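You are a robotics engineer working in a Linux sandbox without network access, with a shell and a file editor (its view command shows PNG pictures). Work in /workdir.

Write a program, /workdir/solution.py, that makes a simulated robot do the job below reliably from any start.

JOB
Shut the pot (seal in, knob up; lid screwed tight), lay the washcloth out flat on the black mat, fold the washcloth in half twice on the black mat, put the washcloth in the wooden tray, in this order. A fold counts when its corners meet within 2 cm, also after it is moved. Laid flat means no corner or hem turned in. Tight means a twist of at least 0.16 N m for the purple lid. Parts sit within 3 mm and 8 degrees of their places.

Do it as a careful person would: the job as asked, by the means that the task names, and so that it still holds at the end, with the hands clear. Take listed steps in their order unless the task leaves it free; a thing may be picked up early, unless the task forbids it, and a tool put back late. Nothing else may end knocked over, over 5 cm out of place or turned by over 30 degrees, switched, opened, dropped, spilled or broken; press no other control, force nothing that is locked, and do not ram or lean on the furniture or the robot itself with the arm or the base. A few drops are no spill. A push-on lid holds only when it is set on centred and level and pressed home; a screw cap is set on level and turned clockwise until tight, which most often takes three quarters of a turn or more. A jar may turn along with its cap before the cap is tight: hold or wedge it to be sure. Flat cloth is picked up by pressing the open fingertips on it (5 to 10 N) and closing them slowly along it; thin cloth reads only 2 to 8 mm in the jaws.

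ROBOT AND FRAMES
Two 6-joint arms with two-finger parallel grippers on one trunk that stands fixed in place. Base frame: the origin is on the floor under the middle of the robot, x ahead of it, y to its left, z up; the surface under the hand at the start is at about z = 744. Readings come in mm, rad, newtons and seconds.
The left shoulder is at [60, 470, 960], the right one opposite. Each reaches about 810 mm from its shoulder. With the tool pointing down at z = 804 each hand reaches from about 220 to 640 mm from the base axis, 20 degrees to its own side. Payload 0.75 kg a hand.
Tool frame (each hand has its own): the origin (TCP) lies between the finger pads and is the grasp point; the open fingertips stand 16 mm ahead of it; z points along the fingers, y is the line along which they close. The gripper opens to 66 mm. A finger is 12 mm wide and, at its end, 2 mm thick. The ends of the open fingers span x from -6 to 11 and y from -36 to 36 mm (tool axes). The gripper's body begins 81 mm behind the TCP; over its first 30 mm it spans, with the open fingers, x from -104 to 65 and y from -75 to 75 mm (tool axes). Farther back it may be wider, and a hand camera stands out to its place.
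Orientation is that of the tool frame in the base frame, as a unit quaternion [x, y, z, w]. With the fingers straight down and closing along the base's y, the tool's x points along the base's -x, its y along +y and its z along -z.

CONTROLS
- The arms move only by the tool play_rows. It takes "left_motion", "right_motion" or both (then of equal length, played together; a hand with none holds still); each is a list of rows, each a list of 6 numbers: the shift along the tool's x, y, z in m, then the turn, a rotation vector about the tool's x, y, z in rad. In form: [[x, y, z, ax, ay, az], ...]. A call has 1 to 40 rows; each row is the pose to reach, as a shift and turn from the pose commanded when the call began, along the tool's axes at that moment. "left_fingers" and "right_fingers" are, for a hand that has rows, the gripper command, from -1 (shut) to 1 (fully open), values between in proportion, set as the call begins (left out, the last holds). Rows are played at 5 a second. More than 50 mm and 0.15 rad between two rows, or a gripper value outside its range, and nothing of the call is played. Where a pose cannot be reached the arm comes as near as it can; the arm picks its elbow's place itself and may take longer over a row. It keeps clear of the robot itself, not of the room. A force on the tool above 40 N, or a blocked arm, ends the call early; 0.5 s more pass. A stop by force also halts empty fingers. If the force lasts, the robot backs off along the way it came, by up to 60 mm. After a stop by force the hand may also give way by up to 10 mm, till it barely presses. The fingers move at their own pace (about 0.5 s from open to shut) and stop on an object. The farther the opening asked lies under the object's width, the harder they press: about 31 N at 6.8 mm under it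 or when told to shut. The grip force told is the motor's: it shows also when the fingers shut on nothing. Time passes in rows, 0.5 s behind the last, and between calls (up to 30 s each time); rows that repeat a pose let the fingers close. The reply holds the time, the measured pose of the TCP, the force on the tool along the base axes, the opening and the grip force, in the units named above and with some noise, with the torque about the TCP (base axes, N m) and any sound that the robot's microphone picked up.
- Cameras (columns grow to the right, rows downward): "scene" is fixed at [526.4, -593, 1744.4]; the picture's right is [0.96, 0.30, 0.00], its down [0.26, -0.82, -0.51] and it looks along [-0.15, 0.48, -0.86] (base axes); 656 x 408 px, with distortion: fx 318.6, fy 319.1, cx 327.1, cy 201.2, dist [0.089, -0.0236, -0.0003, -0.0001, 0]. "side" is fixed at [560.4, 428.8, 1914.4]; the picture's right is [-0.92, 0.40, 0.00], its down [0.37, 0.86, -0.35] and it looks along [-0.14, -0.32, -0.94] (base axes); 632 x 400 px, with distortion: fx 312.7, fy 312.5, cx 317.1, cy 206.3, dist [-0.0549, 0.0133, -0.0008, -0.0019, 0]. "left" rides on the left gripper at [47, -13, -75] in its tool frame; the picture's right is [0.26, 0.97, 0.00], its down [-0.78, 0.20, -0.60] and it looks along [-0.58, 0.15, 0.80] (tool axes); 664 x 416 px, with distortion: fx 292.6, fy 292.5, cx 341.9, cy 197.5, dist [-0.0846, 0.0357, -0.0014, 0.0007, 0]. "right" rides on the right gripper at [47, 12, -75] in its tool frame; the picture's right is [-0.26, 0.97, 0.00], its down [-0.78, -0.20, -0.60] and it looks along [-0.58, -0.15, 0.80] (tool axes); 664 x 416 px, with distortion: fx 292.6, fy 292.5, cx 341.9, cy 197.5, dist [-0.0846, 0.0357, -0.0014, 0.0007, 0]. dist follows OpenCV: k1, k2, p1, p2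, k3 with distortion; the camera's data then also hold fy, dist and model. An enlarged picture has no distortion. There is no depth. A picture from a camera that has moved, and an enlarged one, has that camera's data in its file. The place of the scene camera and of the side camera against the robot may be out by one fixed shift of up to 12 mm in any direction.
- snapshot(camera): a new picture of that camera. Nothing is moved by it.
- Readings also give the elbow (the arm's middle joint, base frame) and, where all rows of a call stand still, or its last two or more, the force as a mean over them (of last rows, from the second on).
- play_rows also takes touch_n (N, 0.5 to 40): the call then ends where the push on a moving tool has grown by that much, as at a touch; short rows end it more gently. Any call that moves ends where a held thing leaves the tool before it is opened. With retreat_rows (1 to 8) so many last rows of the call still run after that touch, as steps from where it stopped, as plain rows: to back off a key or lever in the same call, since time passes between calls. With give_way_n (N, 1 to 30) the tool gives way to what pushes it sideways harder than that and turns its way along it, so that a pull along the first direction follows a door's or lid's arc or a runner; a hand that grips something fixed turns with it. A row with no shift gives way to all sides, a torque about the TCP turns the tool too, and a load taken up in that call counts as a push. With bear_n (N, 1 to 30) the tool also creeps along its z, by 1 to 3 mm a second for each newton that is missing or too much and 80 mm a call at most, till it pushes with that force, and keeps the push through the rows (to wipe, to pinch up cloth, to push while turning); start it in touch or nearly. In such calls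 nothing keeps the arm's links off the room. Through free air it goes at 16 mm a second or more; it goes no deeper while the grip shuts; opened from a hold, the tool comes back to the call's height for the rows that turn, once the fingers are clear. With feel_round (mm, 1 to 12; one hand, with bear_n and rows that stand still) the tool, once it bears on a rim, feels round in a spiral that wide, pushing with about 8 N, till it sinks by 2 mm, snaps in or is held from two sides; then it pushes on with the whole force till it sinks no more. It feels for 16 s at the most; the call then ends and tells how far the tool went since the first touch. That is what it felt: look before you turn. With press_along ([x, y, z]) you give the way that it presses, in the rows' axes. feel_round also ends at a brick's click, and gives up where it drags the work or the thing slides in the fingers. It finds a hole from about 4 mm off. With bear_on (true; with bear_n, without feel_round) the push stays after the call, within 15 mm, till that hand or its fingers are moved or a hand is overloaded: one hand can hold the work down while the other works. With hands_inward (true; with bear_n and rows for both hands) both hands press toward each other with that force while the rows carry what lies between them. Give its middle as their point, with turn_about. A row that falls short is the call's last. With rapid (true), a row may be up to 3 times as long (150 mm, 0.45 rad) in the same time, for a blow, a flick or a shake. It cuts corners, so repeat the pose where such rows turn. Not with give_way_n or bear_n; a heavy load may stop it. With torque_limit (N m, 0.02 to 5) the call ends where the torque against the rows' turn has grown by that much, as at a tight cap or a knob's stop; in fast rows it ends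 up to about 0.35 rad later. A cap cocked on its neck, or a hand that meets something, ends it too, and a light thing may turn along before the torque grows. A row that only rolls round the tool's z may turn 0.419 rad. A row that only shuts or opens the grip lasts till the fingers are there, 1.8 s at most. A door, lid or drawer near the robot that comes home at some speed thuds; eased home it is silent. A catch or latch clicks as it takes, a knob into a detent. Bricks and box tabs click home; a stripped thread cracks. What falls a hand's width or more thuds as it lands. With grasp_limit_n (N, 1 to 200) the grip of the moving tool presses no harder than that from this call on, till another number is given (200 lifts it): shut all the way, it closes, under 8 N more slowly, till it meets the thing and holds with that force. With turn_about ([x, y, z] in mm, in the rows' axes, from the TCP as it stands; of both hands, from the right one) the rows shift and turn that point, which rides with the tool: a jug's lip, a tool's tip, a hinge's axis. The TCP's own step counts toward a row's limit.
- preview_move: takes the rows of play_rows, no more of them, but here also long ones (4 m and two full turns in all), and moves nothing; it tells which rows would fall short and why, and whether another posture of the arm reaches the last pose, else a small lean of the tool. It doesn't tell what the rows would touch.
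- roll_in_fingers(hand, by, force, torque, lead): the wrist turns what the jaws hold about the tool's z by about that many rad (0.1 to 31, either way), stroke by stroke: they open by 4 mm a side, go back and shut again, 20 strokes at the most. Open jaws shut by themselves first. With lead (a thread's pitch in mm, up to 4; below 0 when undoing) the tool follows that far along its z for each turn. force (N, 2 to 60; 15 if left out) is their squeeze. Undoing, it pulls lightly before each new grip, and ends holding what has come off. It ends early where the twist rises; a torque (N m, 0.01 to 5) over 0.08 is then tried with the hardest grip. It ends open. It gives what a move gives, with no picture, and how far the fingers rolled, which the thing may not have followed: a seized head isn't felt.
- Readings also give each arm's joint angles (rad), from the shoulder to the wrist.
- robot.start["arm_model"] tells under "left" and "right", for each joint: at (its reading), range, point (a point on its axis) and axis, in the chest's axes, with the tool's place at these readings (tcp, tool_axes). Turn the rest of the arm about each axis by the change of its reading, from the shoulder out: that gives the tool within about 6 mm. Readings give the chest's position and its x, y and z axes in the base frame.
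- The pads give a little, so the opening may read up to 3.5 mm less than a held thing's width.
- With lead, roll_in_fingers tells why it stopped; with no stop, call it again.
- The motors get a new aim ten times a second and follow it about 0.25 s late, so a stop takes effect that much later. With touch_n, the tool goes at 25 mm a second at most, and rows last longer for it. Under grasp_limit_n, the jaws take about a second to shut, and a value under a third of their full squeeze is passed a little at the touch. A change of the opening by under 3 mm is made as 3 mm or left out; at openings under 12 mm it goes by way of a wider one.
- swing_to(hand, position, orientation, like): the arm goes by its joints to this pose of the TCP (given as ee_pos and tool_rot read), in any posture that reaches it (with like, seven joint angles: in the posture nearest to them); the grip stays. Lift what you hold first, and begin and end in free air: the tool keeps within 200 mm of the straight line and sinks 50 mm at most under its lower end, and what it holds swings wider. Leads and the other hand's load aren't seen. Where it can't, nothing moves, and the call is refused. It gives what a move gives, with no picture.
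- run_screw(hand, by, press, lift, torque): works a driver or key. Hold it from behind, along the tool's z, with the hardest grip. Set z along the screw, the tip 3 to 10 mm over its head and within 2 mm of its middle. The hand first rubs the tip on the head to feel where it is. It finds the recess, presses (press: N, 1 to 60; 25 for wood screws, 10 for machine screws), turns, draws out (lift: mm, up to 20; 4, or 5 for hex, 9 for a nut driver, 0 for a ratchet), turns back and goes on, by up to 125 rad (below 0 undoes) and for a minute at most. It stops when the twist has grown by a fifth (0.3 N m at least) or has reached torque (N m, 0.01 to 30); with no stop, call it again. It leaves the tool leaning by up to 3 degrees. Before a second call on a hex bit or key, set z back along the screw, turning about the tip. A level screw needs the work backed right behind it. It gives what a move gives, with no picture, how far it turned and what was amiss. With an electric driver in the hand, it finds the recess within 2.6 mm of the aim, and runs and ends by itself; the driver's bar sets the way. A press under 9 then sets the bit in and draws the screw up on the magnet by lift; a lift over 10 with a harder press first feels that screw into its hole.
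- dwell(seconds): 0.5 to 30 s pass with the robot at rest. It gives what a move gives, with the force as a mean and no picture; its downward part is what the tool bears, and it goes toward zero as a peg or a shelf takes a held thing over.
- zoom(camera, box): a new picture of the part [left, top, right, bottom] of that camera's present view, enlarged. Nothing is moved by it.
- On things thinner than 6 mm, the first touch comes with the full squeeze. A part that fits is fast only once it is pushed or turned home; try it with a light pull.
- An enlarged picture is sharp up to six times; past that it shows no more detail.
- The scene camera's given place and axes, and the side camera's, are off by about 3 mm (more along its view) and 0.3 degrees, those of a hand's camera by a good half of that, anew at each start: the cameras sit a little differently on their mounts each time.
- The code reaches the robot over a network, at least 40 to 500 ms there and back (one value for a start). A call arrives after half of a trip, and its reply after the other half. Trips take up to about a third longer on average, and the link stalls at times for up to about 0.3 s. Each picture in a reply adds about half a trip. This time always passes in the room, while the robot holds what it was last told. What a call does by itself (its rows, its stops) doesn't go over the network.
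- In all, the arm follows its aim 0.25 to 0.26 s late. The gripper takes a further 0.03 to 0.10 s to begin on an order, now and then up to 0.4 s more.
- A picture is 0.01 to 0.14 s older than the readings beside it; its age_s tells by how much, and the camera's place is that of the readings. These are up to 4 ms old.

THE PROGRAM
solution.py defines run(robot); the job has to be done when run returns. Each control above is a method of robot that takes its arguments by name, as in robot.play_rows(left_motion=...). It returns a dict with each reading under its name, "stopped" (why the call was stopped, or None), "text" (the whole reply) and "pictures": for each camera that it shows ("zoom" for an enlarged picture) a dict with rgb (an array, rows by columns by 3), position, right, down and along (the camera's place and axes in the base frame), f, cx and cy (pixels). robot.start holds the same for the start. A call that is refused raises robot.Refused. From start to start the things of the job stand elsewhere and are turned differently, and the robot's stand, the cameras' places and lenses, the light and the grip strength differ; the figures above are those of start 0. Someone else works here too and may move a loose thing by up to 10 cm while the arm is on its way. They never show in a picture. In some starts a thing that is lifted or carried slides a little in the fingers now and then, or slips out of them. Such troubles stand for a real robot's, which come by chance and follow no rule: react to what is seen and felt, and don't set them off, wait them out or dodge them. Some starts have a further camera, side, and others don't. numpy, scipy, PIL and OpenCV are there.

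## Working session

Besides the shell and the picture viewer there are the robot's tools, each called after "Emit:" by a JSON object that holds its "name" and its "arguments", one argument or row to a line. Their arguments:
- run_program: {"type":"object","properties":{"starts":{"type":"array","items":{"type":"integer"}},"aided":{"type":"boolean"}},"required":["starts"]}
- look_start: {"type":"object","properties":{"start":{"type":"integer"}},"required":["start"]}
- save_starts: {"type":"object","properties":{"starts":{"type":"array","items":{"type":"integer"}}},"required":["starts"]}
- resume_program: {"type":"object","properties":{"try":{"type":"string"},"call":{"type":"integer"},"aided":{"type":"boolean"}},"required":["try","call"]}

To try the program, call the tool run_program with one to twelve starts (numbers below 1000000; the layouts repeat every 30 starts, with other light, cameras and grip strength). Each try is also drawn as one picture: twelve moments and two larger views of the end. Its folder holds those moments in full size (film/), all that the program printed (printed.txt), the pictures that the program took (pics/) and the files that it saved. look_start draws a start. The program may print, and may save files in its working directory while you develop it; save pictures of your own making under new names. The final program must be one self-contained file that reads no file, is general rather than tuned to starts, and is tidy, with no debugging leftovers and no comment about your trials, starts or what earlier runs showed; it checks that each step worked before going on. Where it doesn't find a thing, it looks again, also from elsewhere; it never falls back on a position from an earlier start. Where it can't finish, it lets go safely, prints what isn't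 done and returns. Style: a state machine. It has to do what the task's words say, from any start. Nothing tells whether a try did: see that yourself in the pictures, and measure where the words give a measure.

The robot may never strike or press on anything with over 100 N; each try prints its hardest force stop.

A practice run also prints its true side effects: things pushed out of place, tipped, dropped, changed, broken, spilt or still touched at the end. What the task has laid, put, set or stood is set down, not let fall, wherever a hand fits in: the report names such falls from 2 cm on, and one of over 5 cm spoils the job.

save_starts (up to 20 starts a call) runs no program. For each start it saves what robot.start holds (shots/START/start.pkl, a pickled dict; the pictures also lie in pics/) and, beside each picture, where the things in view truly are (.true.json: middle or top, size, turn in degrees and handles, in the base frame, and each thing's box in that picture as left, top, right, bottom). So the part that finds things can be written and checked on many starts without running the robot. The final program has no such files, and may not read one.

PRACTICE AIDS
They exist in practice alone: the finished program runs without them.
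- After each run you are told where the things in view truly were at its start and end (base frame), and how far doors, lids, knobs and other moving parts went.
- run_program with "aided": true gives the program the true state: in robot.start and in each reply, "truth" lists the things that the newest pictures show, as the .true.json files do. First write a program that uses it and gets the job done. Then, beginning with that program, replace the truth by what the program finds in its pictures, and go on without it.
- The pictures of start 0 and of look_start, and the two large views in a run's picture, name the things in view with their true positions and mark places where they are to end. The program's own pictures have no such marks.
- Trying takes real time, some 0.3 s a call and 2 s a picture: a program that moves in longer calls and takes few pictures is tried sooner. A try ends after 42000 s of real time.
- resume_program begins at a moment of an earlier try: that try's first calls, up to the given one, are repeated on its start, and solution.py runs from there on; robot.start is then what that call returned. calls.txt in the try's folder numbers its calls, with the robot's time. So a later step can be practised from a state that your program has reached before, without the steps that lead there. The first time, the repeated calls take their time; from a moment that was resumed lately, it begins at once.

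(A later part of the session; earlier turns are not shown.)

```bash
cd /workdir && cat src/30_arm.py
```

```text
class Arm:
    """One arm: its geometry, its calibration and the play that friction gives its joints."""

    PLAY = np.array([1.2, 10.5, 6.5, 0.8, 3.2, 2.4]) / 1000
    STIFFNESS = np.array([72, 265, 227, 47, 78, 12]) * 1000.0
    # Joint offsets, sag, shoulder shift, link lengths, and the camera mount's turn and shift.
    SPREAD = np.r_[0.02, 0.015, 0.015, 0.06, 0.06, 0.08, [0.008] * 3, 10, 10, 5, 2.5, 2.5, [0.005] * 3, [1.5] * 3]
    STRETCH = 575.0
    BODY = np.array([[x, y, z] for x, y in ((-104, -35), (-104, 35), (65, -40), (65, 40), (0, -75), (0, 75))
                     for z in (-81, -140)], float)

    def __init__(self, name, start):
        model = start["arm_model"][name]
        points = np.array(model["point"], float)
        self.name = name
        self.side = 1.0 if name == LEFT else -1.0
        self.shoulder = np.array(start["chest position"]) + points[1]
        self.upper, self.fore = length(points[3] - points[1]), length(points[5] - points[3])
        self.hand = length(model["tcp"] - points[5])
        self.calibration = np.zeros(len(self.SPREAD))
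        self.lag = np.zeros(6)
        self.strain = np.zeros(6)
        self.fingers = None
        self.walls = np.full(2, np.inf)
        self.read(start)
        self.mount = self.reading.inverse() @ Picture(start["pictures"][name]).pose

    def read(self, reply):
        rotation = Rotation.from_quat(reply[self.name + "_tool_rot"]).as_matrix()
        self.reading = Pose(reply[self.name + "_ee_pos"], rotation)
        self.opening = reply[self.name + "_opening"]
        self.force = np.array(reply.get(self.name + "_mean force", reply[self.name + "_force"]))
        self.moment = np.array(reply[self.name + "_moment"])

    @property
    def pose(self):
        return self.true_pose(self.reading)

    def wrist(self, pose):
        return pose.p - self.hand * pose.R[:, 2]

    def joints(self, pose):
        """The six joint axes, and a point on each, with the tool at this pose."""
        wrist = self.wrist(pose)
        span = wrist - self.shoulder
        pitch = unit([-span[1], span[0], 0.0])
        distance = min(length(span), self.upper + self.fore - 1)
        bend = np.arccos((self.upper ** 2 + distance ** 2 - self.fore ** 2) / (2 * self.upper * distance))
        elbow = self.shoulder + self.upper * turn(-bend * pitch) @ unit(span)
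        forearm = unit(wrist - elbow)
        axes = np.array([UP, pitch, pitch, forearm, unit(np.cross(forearm, pose.R[:, 2])), pose.R[:, 2]])
        return axes, np.array([self.shoulder, self.shoulder, elbow, wrist, wrist, wrist])

    def jacobian(self, pose):
        axes, points = self.joints(pose)
        return np.hstack([axes, np.cross(axes, pose.p - points)]).T

    def true_pose(self, reading, calibration=None, joints=None):
        x = self.calibration if calibration is None else calibration
        axes, points = joints or self.joints(reading)
        load = (points[3] + reading.p) / 2
        levers = (np.cross(load - points, -UP) * axes).sum(axis=1) / 400
        angles = x[:6] + np.array([0, x[6], x[7], x[8], x[8], 0]) * levers
        p, R = reading.p, reading.R
        for axis, point, angle in zip(axes[::-1], points[::-1], angles[::-1]):
            joint = turn(axis * angle)
            p, R = point + joint @ (p - point), joint @ R
        return Pose(p + x[9:12] + x[12] * unit(points[2] - points[1]) + x[13] * axes[3], R)

    def reading_for(self, pose, rounds=3):
        reading = pose
        for _ in range(rounds):
            reading = reading @ self.true_pose(reading).inverse() @ pose
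        return reading

    def true_mount(self, calibration=None):
        x = self.calibration if calibration is None else calibration
        return self.mount.twisted(x[14:20])

    def place_picture(self, picture):
        """Gives a picture from this hand its calibrated pose."""
        if not hasattr(picture, "reading"):
            picture.reading = picture.pose @ self.mount.inverse()
        picture.tool = self.true_pose(picture.reading)
        picture.pose = picture.tool @ self.true_mount()

    def calibrate(self, pictures, mat, reaches):
        """Fits the calibration to the mat's edges; returns how many edge points agree."""
        joints = [self.joints(picture.reading) for picture in pictures]
        for reach in reaches:
            matches = [mat.match_edge(picture, reach) for picture in pictures]

            def misses(x):
                mount = self.true_mount(x)
                return np.concatenate([match.misses(self.true_pose(match.picture.reading, x, j) @ mount)
                                       for match, j in zip(matches, joints)])

            self.calibration = robust_fit(misses, self.SPREAD, self.calibration, max(1.5, reach / 8), rounds=3)
            for picture in pictures:
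                self.place_picture(picture)
        errors = np.abs(misses(self.calibration))
        log("calibrate", self.name, len(errors), (errors < 1.5).sum(), np.median(errors).round(2), np.degrees(self.calibration[:9]), self.calibration[9:14], np.degrees(self.calibration[14:17]), self.calibration[17:])  # DEV
        return int((errors < 1.5).sum())

    def reaches(self, pose, stretch=STRETCH):
        body = pose.p + self.BODY @ pose.R.T
        if (length(self.wrist(pose) - self.shoulder) > stretch + 40
                or (body[:, :2] > self.walls - 8).any() or body[:, 2].min() < MAT_Z + 15):
            return False
        reading = self.reading_for(pose, 1)
        axes, points = self.joints(reading)
        span = points[3] - self.shoulder
        roll = np.arccos(np.clip(axes[4] @ reading.R[:, 1], -1, 1))
        bend = np.arccos(axes[3] @ axes[5])
        return (length(span) < stretch and length(span[:2]) > 120
                and points[2, 2] - self.shoulder[2] > 0.185 * self.upper
                and 0.3 < bend < 2.05 and roll < 2.8 and axes[4] @ axes[1] > 0.3)

    def balls(self):
        """Centres and radii of balls that fill the arm as it stands."""
        pose = self.pose
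        points = self.joints(pose)[1]
        chain = [(points[1], 70), (points[2], 65), (points[3], 60), (pose.p - 120 * pose.R[:, 2], 105),
                 (pose.p - 45 * pose.R[:, 2], 55), (pose.tip, 8 + self.opening / 2)]
        return [(a + (b - a) * t, r + (s - r) * t)
                for (a, r), (b, s) in zip(chain, chain[1:]) for t in np.linspace(0, 1, 8)]

    def azimuth(self, point):
        return bearing(np.asarray(point)[:2] - self.shoulder[:2])

    def roll(self, pose):
        """The hand's yaw, were it not leaning, from the arm's own heading."""
        upright = turn(tilt_of(pose.R) * unit(np.cross(pose.R[:, 2], -UP))) @ pose.R
        return wrap(bearing(-upright[:, 0]) - self.azimuth(pose.p))

    def pushing(self, pose, force):
        """The pose to aim at for the soft joints to push with this force at the fingertips of pose."""
        jacobian = self.jacobian(pose)
        torques = jacobian.T @ np.r_[np.cross(pose.tip - pose.p, force), force]
        return pose.twisted(jacobian @ (torques / self.STIFFNESS))

    @property
    def aim(self):
        """Where the hand would be if it touched nothing."""
        return self.true_pose(self.reading.twisted(self.strain))

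    @property
    def command(self):
        """What the motors were last told, as a reading."""
        free = self.reading.twisted(self.strain)
        return free.twisted(self.jacobian(free) @ self.lag)

    def rows(self, poses):
        """Rows that lead through these poses, with each joint's play taken up, and the play that is left."""
        previous, command = self.reading.twisted(self.strain), self.command
        lag, rows = self.lag, [np.zeros(6)]
        for pose in poses:
            reading = self.reading_for(pose)
            jacobian = self.jacobian(reading)
            change = np.linalg.lstsq(jacobian, previous.twist_to(reading), rcond=None)[0]
            lag = np.clip(lag + change * self.PLAY / 0.0006, -self.PLAY, self.PLAY)
            row = command.inverse() @ reading.twisted(jacobian @ lag)
            spin = rotation_vector(row.R)
            spin += 2 * np.pi * unit(spin) * np.round((rows[-1][3:] - spin) @ unit(spin) / (2 * np.pi))
            step = np.r_[row.p / 1000, spin] - rows[-1]
            rows.append(rows[-1] + step / max(1, length(step[:3]) / 0.049, length(step[3:]) / 0.147))
            previous = reading
        return np.round(rows[1:], 5).tolist(), lag


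class Rig:
    """The robot: calibrated moves and pictures."""

    def __init__(self, robot):
        self.robot = robot
        self.left, self.right = Arm(LEFT, robot.start), Arm(RIGHT, robot.start)
        self.arms = (self.left, self.right)
        self.first = {name: Picture(data) for name, data in robot.start["pictures"].items()}
        self.fixed = {name: picture.pose for name, picture in self.first.items() if name not in (LEFT, RIGHT)}
        self.reply = robot.start

    def other(self, arm):
        return self.right if arm is self.left else self.left

    def call(self, control, **arguments):
        try:
            self.reply = getattr(self.robot, control)(**arguments)
        except self.robot.Refused as refusal:
            raise Trouble(f"{control} was refused: {refusal}") from refusal
        note_reply(control, arguments, self.reply)  # DEV
        if LEFT + "_ee_pos" in self.reply:
            for arm in self.arms:
                arm.read(self.reply)
        return self.reply

    def play(self, paths, openings=None, touching=False, **options):
        """Plays a pose a row for each arm in paths; returns why it stopped early, if it did."""
        count = max(len(path) for path in paths.values())
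        for first in range(0, count, 40):
            arguments, lags, ends = dict(options), {}, {}
            for arm, path in paths.items():
                poses = (path + path[-1:] * (count - len(path)))[first:first + 40]
                arguments[arm.name + "_motion"], lags[arm] = arm.rows(poses)
                ends[arm] = arm.reading_for(poses[-1])
                if openings and arm in openings:
                    arguments[arm.name + "_fingers"] = float(np.clip(2 * openings[arm] / FULL_OPENING - 1, -1, 1))
            reply = self.call("play_rows", **arguments)
            stopped = reply["stopped"] or next((key for key in reply if "out of reach" in key), None)
            for arm in paths:
                note_lag(arm, lags[arm], ends[arm], paths[arm], touching or stopped)  # DEV
                if not stopped:
                    arm.lag, arm.strain = lags[arm], touching * arm.reading.twist_to(ends[arm])
                elif "row's line" in stopped:
                    arm.lag = lags[arm]
                else:
                    arm.lag, arm.strain = np.zeros(6), np.zeros(6)
            if stopped:
                return stopped
        return None

    def move(self, goals, speed=170.0, rest=0, **options):
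        """Leads each arm in straight legs through its goal or list of goals, all in step."""
        legs = {arm: [arm.aim] + (goal if isinstance(goal, list) else [goal]) for arm, goal in goals.items()}
        count = max(len(stops) for stops in legs.values())
        paths = {arm: [] for arm in goals}
        for k in range(1, count):
            starts = {arm: stops[min(k - 1, len(stops) - 1)] for arm, stops in legs.items()}
            twists = {arm: starts[arm].twist_to(stops[min(k, len(stops) - 1)]) for arm, stops in legs.items()}
            rows = max(max(length(t[3:]) / (speed / 5), length(t[:3]) / 0.12) for t in twists.values())
            rows = max(1, int(np.ceil(rows)))
            for arm in goals:
                paths[arm] += [starts[arm].twisted(twists[arm] * i / rows) for i in range(1, rows + 1)]
        return self.play({arm: path + path[-1:] * rest for arm, path in paths.items()}, **options)

    def settle(self, arm, pose, tolerance=1.2, **options):
        """Moves the hand to pose and corrects what it falls short by."""
        for _ in range(3):
            stopped = self.move({arm: pose}, rest=2, **options)
            log("   settle", arm.pose.twist_to(pose)[3:], np.degrees(arm.pose.twist_to(pose)[:3]))  # DEV
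            if stopped or length(arm.pose.p - pose.p) < tolerance:
                break
        return stopped

    def press(self, arm, pose, force):
        """Presses down on what the hand meets at pose, till about that force is read."""
        asked = 0.4 * force
        for _ in range(6):
            stopped = self.move({arm: arm.pushing(pose, -asked * UP)}, speed=40, rest=2, touching=True)
            log("   press", asked, arm.force, pose.twist_to(arm.pose)[3:])  # DEV
            if stopped or force - arm.force[2] < 2.0:
                break
            asked += 0.55 * (force - arm.force[2])
        return stopped

    def ease(self, arms):
        """Takes the push off without moving the hands."""
        motions = {}
        for arm in arms:
            row = arm.command.inverse() @ arm.reading
            whole = np.r_[row.p / 1000, rotation_vector(row.R)]
            motions[arm.name + "_motion"] = [(whole * share).tolist() for share in (0.25, 0.5, 0.75, 1.0)]
            arm.lag, arm.strain = np.zeros(6), np.zeros(6)
        self.call("play_rows", **motions)

    def shut(self, arms, force=200, rows=3):
        """Shuts the fingers where they stand."""
        aims = {arm: arm.reading.twisted(arm.strain) for arm in arms}
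        self.still(arms, rows, {arm: 0 for arm in arms}, grasp_limit_n=force)
        for arm in arms:
            arm.strain = arm.reading.twist_to(aims[arm])

    def still(self, arms, rows=1, openings=None, **options):
        """Rows that stand still, to work the fingers or to bear on something."""
        for arm in arms:
            options[arm.name + "_motion"] = [[0.0] * 6] * rows
            if openings and arm in openings:
                options[arm.name + "_fingers"] = float(np.clip(2 * openings[arm] / FULL_OPENING - 1, -1, 1))
        return self.call("play_rows", **options)["stopped"]

    def look(self, camera, box=None):
        """A picture, enlarged if a box is given, with its calibrated pose."""
        if box is None:
            data = self.call("snapshot", camera=camera)["pictures"][camera]
        else:
            data = self.call("zoom", camera=camera, box=[int(round(v)) for v in box])["pictures"]["zoom"]
        picture = Picture(data, self.first[camera].table_colour)
        if camera in self.fixed:
            picture.pose = self.fixed[camera]
        else:
            getattr(self, camera).place_picture(picture)
        self.mark_hidden(camera, picture)
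        note_picture(camera, picture)  # DEV
        return picture

    def mark_hidden(self, camera, picture):
        """Marks the pixels in which the robot itself shows."""
        picture.hidden = np.zeros(picture.rgb.shape[:2], np.float32)
        for arm in self.arms:
            if arm.name != camera:
                for centre, radius in arm.balls():
                    depth = (centre - picture.pose.p) @ picture.pose.R[:, 2]
                    if depth > radius:
                        pixel = picture.project(centre).astype(int).tolist()
                        cv2.circle(picture.hidden, pixel, int(picture.focal[0] * radius / depth), 1.0, -1)
            elif arm.fingers is not None:
                pixels = np.indices(picture.size).T
                whole = self.first[camera].project(picture.pose.p + picture.rays(pixels), picture.pose)
                picture.hidden = np.fmax(picture.hidden, picture.sample(whole, arm.fingers))

    def look_at(self, camera, points):
        """The part of a camera's view that holds these points, enlarged."""
        first = self.first[camera]
        if camera in self.fixed:
            pose = self.fixed[camera]
        else:
            pose = getattr(self, camera).pose @ getattr(self, camera).true_mount()
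        pixels = np.clip(first.project(points, pose), 0, first.size)
        low, high = pixels.min(axis=0), pixels.max(axis=0)
        if (high - low).min() < 12:
            return self.look(camera)
        return self.look(camera, np.r_[low, high])
```

```bash
cd /workdir && cat sh lg queue.txt; ls runs | tail -12; ls runs/158_*; cat tools/off.py; cat src/10_geometry.py
```

```text
#!/bin/bash
# sh SCALE 'names regex' RUN... : short log + montage
cd /workdir; S=$1; N=$2; shift; shift
G="${G:-REL\|VAR\|entered\|shut\|TAIL\|TROU\|stopped\|Error\|Trouble\|told}" W=${W:-200} ./lg "$@"; rm -f viz/a.png
python3 tools/flow.py $S $(for r in "$@"; do ls runs/$r*/d*.jpg | grep -E "_($N).jpg"; done)
#!/bin/bash
# lg RUNDIR... : short log ; X=extra pattern to drop, G=pattern to keep
cd /workdir; for r in "$@"; do for d in runs/$r*/; do echo "== $d"; grep -v "view area\|variant\|checkp\|calibrate\|told: {'stopped\|  T \|${X:-zzzz}" $d/log.txt -h | grep "${G:-.}" | cut -c1-${W:-190} | awk '{k=$0; sub(/^\[[^]]*\] /,"",k); if(k!=p)print; p=k}'; done; done
['157', dict(dz=-8, ny=-1.3, nx=0.4), dict(dz=-10, nl=0.55, D=60), dict(dz=-14, D=30, turn=150)]
147_start24
148_start24
149_start24
150_start6
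151_start6
152_start6
153_start6
154_start6
155_start6
156_start6
157_start6
158_start6
calls.txt
d106_view.jpg
d108_view.jpg
d112_peek.jpg
d120_peek.jpg
d124_hang.jpg
d129_own.jpg
d131_view.jpg
film
film.png
lags.pkl
log.txt
pics
pics.pkl
printed.txt
solution.py
# offline access to the solution's code
import glob, pickle, numpy as np
src=''.join(open(f).read() for f in ['/workdir/src/10_geometry.py','/workdir/src/dev.py']+sorted(glob.glob('/workdir/src/[2-8]*.py')))
exec(compile(src,'sol','exec'))
_DEV['quiet']=True
def start(s): return pickle.load(open(f'/workdir/shots/{s}/start.pkl','rb'))
def runpics(d):
    out={}
    for n,r in pickle.load(open(d+'/pics.pkl','rb')).items():
        if r['rgb'] is None: continue
        p=Picture(dict(rgb=cv2.imdecode(r['rgb'],1),position=r['pose'][0],right=r['pose'][1][:,0],down=r['pose'][1][:,1],along=r['pose'][1][:,2],f=r['focal'][0],fy=r['focal'][1],cx=r['centre'][0],cy=r['centre'][1],dist=r['distortion']),r['table_colour'])
        p.camera=r['camera']; p.truth=r['truth']; p.number=n
        if r.get('tool'): p.tool=Pose(*r['tool'])
        if r.get('hidden') is not None: p.hidden=cv2.imdecode(r['hidden'],0).astype(np.float32)
        out[n]=p
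    return out
"""Shut the pot, spread the washcloth on the mat, fold it twice and lay it in the tray.

Lengths are in mm and angles in rad. Places are in the base frame as the scene camera
shows it; each arm is calibrated into that frame by looking at the mat.
"""
from copy import copy
from itertools import chain

import cv2
import numpy as np
from scipy.spatial.transform import Rotation

LEFT, RIGHT = "left", "right"
UP = np.array([0.0, 0.0, 1.0])

MAT_Z = 744.0
TABLE_Z = 740.0
MAT_HALF = np.array([210.0, 215.0])

FINGER_TIP = 16.0
FULL_OPENING = 66.0


class Trouble(Exception):
    """A step did not work."""


def unit(v):
    v = np.asarray(v, float)
    return v / (np.linalg.norm(v, axis=-1, keepdims=True) + 1e-12)


def length(v):
    return float(np.linalg.norm(v))


def turn(rotation_vector):
    return cv2.Rodrigues(np.asarray(rotation_vector, float))[0]


def rotation_vector(matrix):
    return Rotation.from_matrix(matrix).as_rotvec()


def heading(angle):
    return np.array([np.cos(angle), np.sin(angle)])


def bearing(v):
    return float(np.arctan2(v[1], v[0]))


def across(v):
    return np.stack([-v[..., 1], v[..., 0]], axis=-1)


def wrap(angle, period=2 * np.pi):
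    return (angle + period / 2) % period - period / 2


def at_height(xy, z):
    xy = np.asarray(xy, float)[..., :2]
    return np.concatenate([xy, np.broadcast_to(z, xy.shape[:-1])[..., None]], axis=-1)


def tool_axes(yaw, tilt=0.0, towards=None):
    """Fingers down, the camera looking along yaw; the tips then swung out by tilt."""
    towards = yaw if towards is None else towards
    swing = turn(tilt * np.array([np.sin(towards), -np.cos(towards), 0.0]))
    return swing @ turn(yaw * UP) @ np.diag([-1.0, 1.0, -1.0])


def tilt_of(axes):
    return float(np.arccos(np.clip(-axes[2, 2], -1, 1)))


def lowest_nip(tilt):
    """Where the fingertips meet the table, in the tool frame: at their lower corner if the hand leans."""
    return np.array([2.5 + 7 * np.clip(tilt / 0.25, -1.0, 1.0), 0.0, FINGER_TIP])


class Pose:
    def __init__(self, p, R):
        self.p = np.array(p, float)
        self.R = np.array(R, float)

    def __matmul__(self, other):
        return Pose(self.p + self.R @ other.p, self.R @ other.R)

    def inverse(self):
        return Pose(-self.R.T @ self.p, self.R.T)

    def shifted(self, shift):
        return Pose(self.p + shift, self.R)

    def twisted(self, twist):
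        """Turned about its own origin by twist[:3] and shifted by twist[3:], in base axes."""
        return Pose(self.p + twist[3:], turn(twist[:3]) @ self.R)

    def twist_to(self, other):
        return np.r_[rotation_vector(other.R @ self.R.T), other.p - self.p]

    @property
    def tip(self):
        return self.p + FINGER_TIP * self.R[:, 2]

    @staticmethod
    def with_tip(tip, R):
        return Pose(np.asarray(tip, float) - FINGER_TIP * R[:, 2], R)
```

```bash
cd /workdir && cat src/20_picture.py src/40_survey.py
```

```text
class Picture:
    """A camera picture. Its colours are (blue, green, light) log ratios to the table's."""

    def __init__(self, data, table_colour=None):
        self.rgb = np.asarray(data["rgb"])
        self.pose = Pose(data["position"], np.column_stack([data[k] for k in ("right", "down", "along")]))
        self.focal = np.array([data["f"], data.get("fy", data["f"])], float)
        self.centre = np.array([data["cx"], data["cy"]], float)
        self.distortion = np.array(data.get("dist", np.zeros(5)), float)
        self.size = np.array(self.rgb.shape[1::-1])
        smooth = cv2.GaussianBlur(self.rgb.astype(np.float32), (0, 0), 0.8) + 3
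        red, green, blue = np.log(smooth).transpose(2, 0, 1)
        colour = np.dstack([blue - red, green - (red + blue) / 2, np.log(smooth.mean(axis=2))])
        if table_colour is None:
            lit = colour[colour[..., 2] > np.log(45)]
            table_colour = np.median(lit[lit[:, 0] > np.percentile(lit[:, 0], 98) - 0.15], axis=0)
        self.table_colour = table_colour
        self.colour = (colour - table_colour).astype(np.float32)
        self.hidden = np.zeros(self.rgb.shape[:2], np.float32)

    def project(self, points, pose=None):
        """Pixels of base-frame points; far outside the picture for those out of view."""
        pose = pose or self.pose
        local = (np.asarray(points, float) - pose.p) @ pose.R
        depth = np.maximum(local[..., 2], 1e-3)
        x, y = np.clip(local[..., 0] / depth, -2, 2), np.clip(local[..., 1] / depth, -2, 2)
        k1, k2, p1, p2, k3 = self.distortion
        r2 = x * x + y * y
        gain = np.maximum(1 + r2 * (k1 + r2 * (k2 + r2 * k3)), 0.7)
        bent = np.stack([x * gain + 2 * p1 * x * y + p2 * (r2 + 2 * x * x),
                         y * gain + 2 * p2 * x * y + p1 * (r2 + 2 * y * y)], axis=-1)
        return self.centre + self.focal * bent

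    def rays(self, pixels):
        pixels = np.asarray(pixels, float)
        bent = ((pixels - self.centre) / self.focal).reshape(-1, 1, 2)
        straight = cv2.undistortPoints(bent, np.eye(3), self.distortion).reshape(pixels.shape)
        return unit(at_height(straight, 1.0) @ self.pose.R.T)

    def on_plane(self, pixels, z):
        rays = self.rays(pixels)
        return self.pose.p + rays * ((z - self.pose.p[2]) / np.minimum(rays[..., 2:], -1e-3))

    def holds(self, pixels, margin=0):
        return ((pixels >= margin) & (pixels <= self.size - 1 - margin)).all(axis=-1)

    def sample(self, pixels, image=None):
        """Colours at a two-dimensional array of pixels; NaN outside the picture."""
        image = self.colour if image is None else image
        pixels = np.asarray(pixels, np.float32)
        return cv2.remap(image, pixels[..., 0], pixels[..., 1], cv2.INTER_LINEAR, borderValue=(np.nan,) * 4)


class Plan:
    """A level grid on which pictures are laid out as seen from above."""

    def __init__(self, centre, half, step):
        half = np.broadcast_to(half, 2)
        self.corner = np.asarray(centre, float)[:2] + half
        self.step = float(step)
        self.shape = tuple(np.round(2 * half / step).astype(int) + 1)
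        rows, columns = np.indices(self.shape)
        self.xy = self.place(np.dstack([columns, rows]))

    def place(self, cells):
        return self.corner - self.step * np.asarray(cells, float)[..., ::-1]

    def cell(self, xy):
        return ((self.corner - np.asarray(xy, float)[..., :2]) / self.step)[..., ::-1]

    def draw(self, picture, z, image=None):
        return picture.sample(picture.project(at_height(self.xy, z)), image)


def disc(radius):
    size = 2 * int(round(radius)) + 1
    return cv2.getStructuringElement(cv2.MORPH_ELLIPSE, (size, size))


def is_table(colour):
    return (colour[..., 0] > -0.15) & (colour[..., 1] > -0.15) & (colour[..., 2] > -0.9)


def is_mat(colour):
    return (np.abs(colour[..., 0] + 0.34) < 0.15) & (np.abs(colour[..., 2] + 0.45) < 0.5)


class Rectangle:
    """A level frame: a middle and a turn."""

    def __init__(self, centre, yaw=0.0):
        self.centre = np.asarray(centre, float)
        self.yaw = float(yaw)
        self.axes = np.array([heading(yaw), across(heading(yaw))])

    def place(self, local):
        return self.centre + np.asarray(local, float) @ self.axes

    def local(self, xy):
        return (np.asarray(xy, float)[..., :2] - self.centre) @ self.axes.T


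class Mat(Rectangle):
    def holds(self, xy, margin=0.0):
        return bool((np.abs(self.local(xy)) < MAT_HALF - margin).all())

    def outline(self, per_side=40):
        """Points along the edge and the outward direction at each."""
        along = np.linspace(-0.96, 0.96, per_side)[:, None]
        normals = np.array([[1.0, 0], [-1, 0], [0, 1], [0, -1]])
        points = np.concatenate([(n + along * across(n)) * MAT_HALF for n in normals])
        return self.place(points), np.repeat(normals, per_side, axis=0) @ self.axes

    def match_edge(self, picture, reach):
        """Outline points that show as a step from mat to table within reach pixels."""
        points, outward = self.outline()
        facing = ((picture.pose.p[:2] - points) * outward).sum(axis=1) > 0
        points = at_height(points, np.where(facing, TABLE_Z, MAT_Z))
        pixels = picture.project(points)
        normals = across(unit(picture.project(points + at_height(across(outward), 0.0)) - pixels))
        normals *= np.sign(((picture.project(points + at_height(outward, 0.0)) - pixels) * normals).sum(axis=1))[:, None]
        offsets = np.arange(-reach - 4, reach + 4.1, 0.5)
        colour = picture.sample(pixels[:, None] + normals[:, None] * offsets[:, None])
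        mat, table, blue = is_mat(colour), is_table(colour), colour[..., 0]
        middle = (blue[:, :-16] + blue[:, 16:]) / 2
        before, after = blue[:, 8:-8] - middle, blue[:, 9:-7] - middle
        step = mat[:, :-16] & mat[:, 2:-14] & table[:, 14:-2] & table[:, 16:] & (before <= 0) & (after > 0)
        step &= blue[:, 16:] - blue[:, :-16] > 0.2
        nearest = np.argmin(np.where(step, np.abs(offsets[8:-8]), np.inf), axis=1)
        rows = np.flatnonzero(step.any(axis=1) & picture.holds(pixels, -reach))
        k = nearest[rows]
        offset = offsets[k + 8] + 0.5 * before[rows, k] / (before[rows, k] - after[rows, k])
        return EdgeMatch(picture, points[rows], pixels[rows] + normals[rows] * offset[:, None], normals[rows])


class EdgeMatch:
    def __init__(self, picture, points, pixels, normals):
        self.picture, self.points, self.pixels, self.normals = picture, points, pixels, normals

    def misses(self, pose):
        return ((self.picture.project(self.points, pose) - self.pixels) * self.normals).sum(axis=1)


def robust_fit(misses, spread, start=None, scale=1.0, rounds=6):
    """Parameters, a priori 0 +- spread, that bring misses(parameters) to 0 but for outliers."""
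    spread = np.asarray(spread, float)
    x = np.zeros(len(spread)) if start is None else start / spread
    for _ in range(rounds):
        r = misses(x * spread)
        jacobian = np.column_stack([(misses((x + d) * spread) - r) / 1e-3 for d in 1e-3 * np.eye(len(x))])
        step = np.zeros(len(x))
        for width in (8 * scale, 3 * scale, scale, scale):
            weighted = jacobian.T / (scale ** 2 * (1 + ((r + jacobian @ step) / width) ** 2))
            step = -np.linalg.solve(weighted @ jacobian + np.eye(len(x)), weighted @ r + x)
        x += step
        if np.abs(step).max() < 0.01:
            break
    return x * spread


def find_mat(picture):
    """The mat is the rectangle without table colour that has table colour all round."""
    plan = Plan([550, 0], [600, 700], 5)
    table = is_table(plan.draw(picture, MAT_Z)).astype(np.float32)

    def total(margin):
        size = (np.round((MAT_HALF + margin) / plan.step).astype(int) * 2 + 1)[::-1]
        return cv2.boxFilter(table, -1, tuple(size), normalize=False, borderType=cv2.BORDER_CONSTANT)

    score = total(20) - 2 * total(0) - 0.3 * total(-20)
    score /= 8 * MAT_HALF.mean() * 20 / plan.step ** 2
    best = np.unravel_index(np.argmax(score), score.shape)
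    if score[best] < 0.3:
        return None
    mat = Mat(plan.xy[best])
    for reach in (8, 4):
        match = mat.match_edge(picture, reach)
        if len(match.points) < 50:
            return None
        origin = at_height(mat.centre, 0.0)

        def misses(x):
            motion = Pose(origin + [x[0], x[1], 0], turn(x[2] * UP)) @ Pose(-origin, np.eye(3))
            return match.misses(motion.inverse() @ picture.pose)

        x = robust_fit(misses, [20, 20, 0.05])
        mat = Mat(mat.centre + x[:2], mat.yaw + x[2])
    return mat


def table_ends(pictures, mat):
    """How far the table goes ahead and to the left; walls may stand there."""
    plan = Plan(mat.centre, [500, 900], 4)
    points = []
    for picture in pictures:
        table = cv2.morphologyEx(is_table(plan.draw(picture, TABLE_Z)).astype(np.uint8), cv2.MORPH_OPEN, disc(2))
        labels, statistics = cv2.connectedComponentsWithStats(table)[1:3]
        points.append(plan.xy[(labels > 0) & (statistics[labels, cv2.CC_STAT_AREA] * plan.step ** 2 > 15000)])
    return np.percentile(np.concatenate(points), 99.8, axis=0)


def within_reach(arm, pose):
    """The pose, drawn in towards the shoulder as far as it needs to be."""
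    for _ in range(40):
        if length(arm.wrist(arm.reading_for(pose, 1)) - arm.shoulder) < arm.STRETCH - 5:
            break
        pose = pose.shifted(-10 * at_height(heading(arm.azimuth(pose.p)), 0.0))
    return pose


def lifted(arm, z):
    """The hand's pose, raised to z if it is lower."""
    here = arm.pose
    return within_reach(arm, Pose(at_height(here.p, max(here.p[2], z)), here.R))


def halfway(arm, first, second):
    """Halfway from one pose to the other, turning the way that the wrist can."""
    middle = (first.p + second.p) / 2
    yaw = arm.azimuth(middle) + (arm.roll(first) + arm.roll(second)) / 2
    lean = unit(first.R[:, 2] + second.R[:, 2])
    return Pose(middle, tool_axes(yaw, np.arccos(-lean[2]), bearing(lean)))


def aim_pose(arm, eye, target):
    """The camera stands at eye and sees target between the open fingers."""
    sight = unit([0, 0, FINGER_TIP] - arm.mount.p)
    side = unit(np.cross(sight, np.cross([0, 1, 0], sight)))
    line = unit(target - eye)
    axes = tool_axes(bearing(line), np.arccos(-line[2])) @ np.array([np.cross(side, sight), side, sight])
    return Pose(eye - axes @ arm.mount.p, axes)


def watch_pose(arm, target, distance=540.0):
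    """The camera sees target from this distance, from as steeply above as it can, just short of the fingertips."""
    target = at_height(target, MAT_Z)
    beyond = target + at_height(0.13 * distance * heading(arm.azimuth(target)), 0.0)
    for slant in np.arange(0.2, 1.3, 0.04):
        pose = aim_pose(arm, target - distance * tool_axes(arm.azimuth(target), slant)[:, 2], beyond)
        if arm.reaches(pose, arm.STRETCH - 15):
            break
    return pose


def rest_pose(arm):
    return Pose(arm.shoulder + [230, -arm.side * 30, 60], tool_axes(-arm.side * 0.15))


def park(rig, arms=None):
    """Up first, then back beside the shoulder, where no view of the table is blocked."""
    rig.move({arm: [lifted(arm, 880), rest_pose(arm)] for arm in arms or rig.arms}, speed=200)


# Places from the mat's middle (y to the arm's own side), height, yaw and tilt in degrees.
SURVEY_VIEWS = ((-200, 330, 990, -50, -15), (-200, 150, 1010, -25, -10), (-230, 150, 900, 10, 15),
                (-60, 160, 890, -50, 30), (20, 230, 960, -115, 20), (-120, 260, 930, -80, 0))


def finger_mask(pictures):
    """Pixels that are dark in all of a hand's pictures."""
    light = np.sort([picture.colour[..., 2] for picture in pictures], axis=0)[-2]
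    return cv2.dilate((light < -0.85).astype(np.uint8), disc(5)).astype(np.float32)


def calibrate_arms(rig, mat):
    pictures = {arm: [] for arm in rig.arms}
    for x, y, z, yaw, tilt in SURVEY_VIEWS:
        goals = {}
        for arm in rig.arms:
            place = at_height(mat.place([x, arm.side * y]), z)
            axes = tool_axes(arm.side * np.radians(yaw), np.radians(tilt), arm.azimuth(place))
            goals[arm] = within_reach(arm, Pose(place, axes))
        rig.move(goals, speed=200, rest=2)
        for arm in rig.arms:
            pictures[arm].append(rig.look(arm.name))
    for arm in rig.arms:
        arm.fingers = finger_mask(pictures[arm])
    return all([arm.calibrate(pictures[arm], mat, (60, 40, 20, 10, 5)) > 150 for arm in rig.arms])
```

```bash
cd /workdir && ./sh 1.0 'own|view' 157 158 | tail -40
```

```text
== runs/157_start6/
[103 166s] VAR 0 {'dz': -8, 'ny': -1.3, 'nx': 0.4}
[104 166s] REL start BR [480,-105,2] TR-BR [-3,3,-1] BL [472,187,15] TL-BL [-1,5,-14]
[111 181s]   shut right 2.2 moved [4.2 4.  2.1] roll 7.75 [-3.8 -5.7 10.1]
[119 193s]   shut left 2.4 off [-0.9 -1.7 -0. ]
[121 193s] REL pinched BR [476,-95,2] TR-BR [-2,1,-1] BL [461,186,29] TL-BL [2,-1,-5]
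[123 199s] REL hang BR [414,145,31] TR-BR [-6,-1,-6] BL [412,156,322] TL-BL [1,1,-5]
[127 206s] REL tail BR [442,61,4] TR-BR [-13,7,1] BL [462,-24,124] TL-BL [0,0,-5]
[131 206s] TAIL 98 off plan [-7.9 28.8] -12.46 far [443.1  64.1]
== runs/158_start6/
[103 166s] VAR 1 {'dz': -10, 'nl': 0.55, 'D': 60}
[104 166s] REL start BR [480,-105,2] TR-BR [-3,3,-1] BL [472,187,15] TL-BL [-1,5,-14]
[111 185s]   shut right 1.3 moved [-0.3  7.2  2.8] roll 7.7 [-2.3 -1.3  9. ]
[119 197s]   shut left 3.5 off [-1.2 -1.9 -0.1]
[121 197s] REL pinched BR [474,-101,2] TR-BR [-2,-1,-1] BL [500,177,23] TL-BL [4,4,-22]
[123 202s] REL hang BR [446,87,29] TR-BR [-7,15,-6] BL [464,118,311] TL-BL [5,5,-30]
[127 209s] REL tail BR [459,67,3] TR-BR [-10,10,2] BL [498,-20,112] TL-BL [4,2,-31]
[131 209s] TAIL 40 off plan [10.9 10. ] -9.78 far [465.6  57.5]
```

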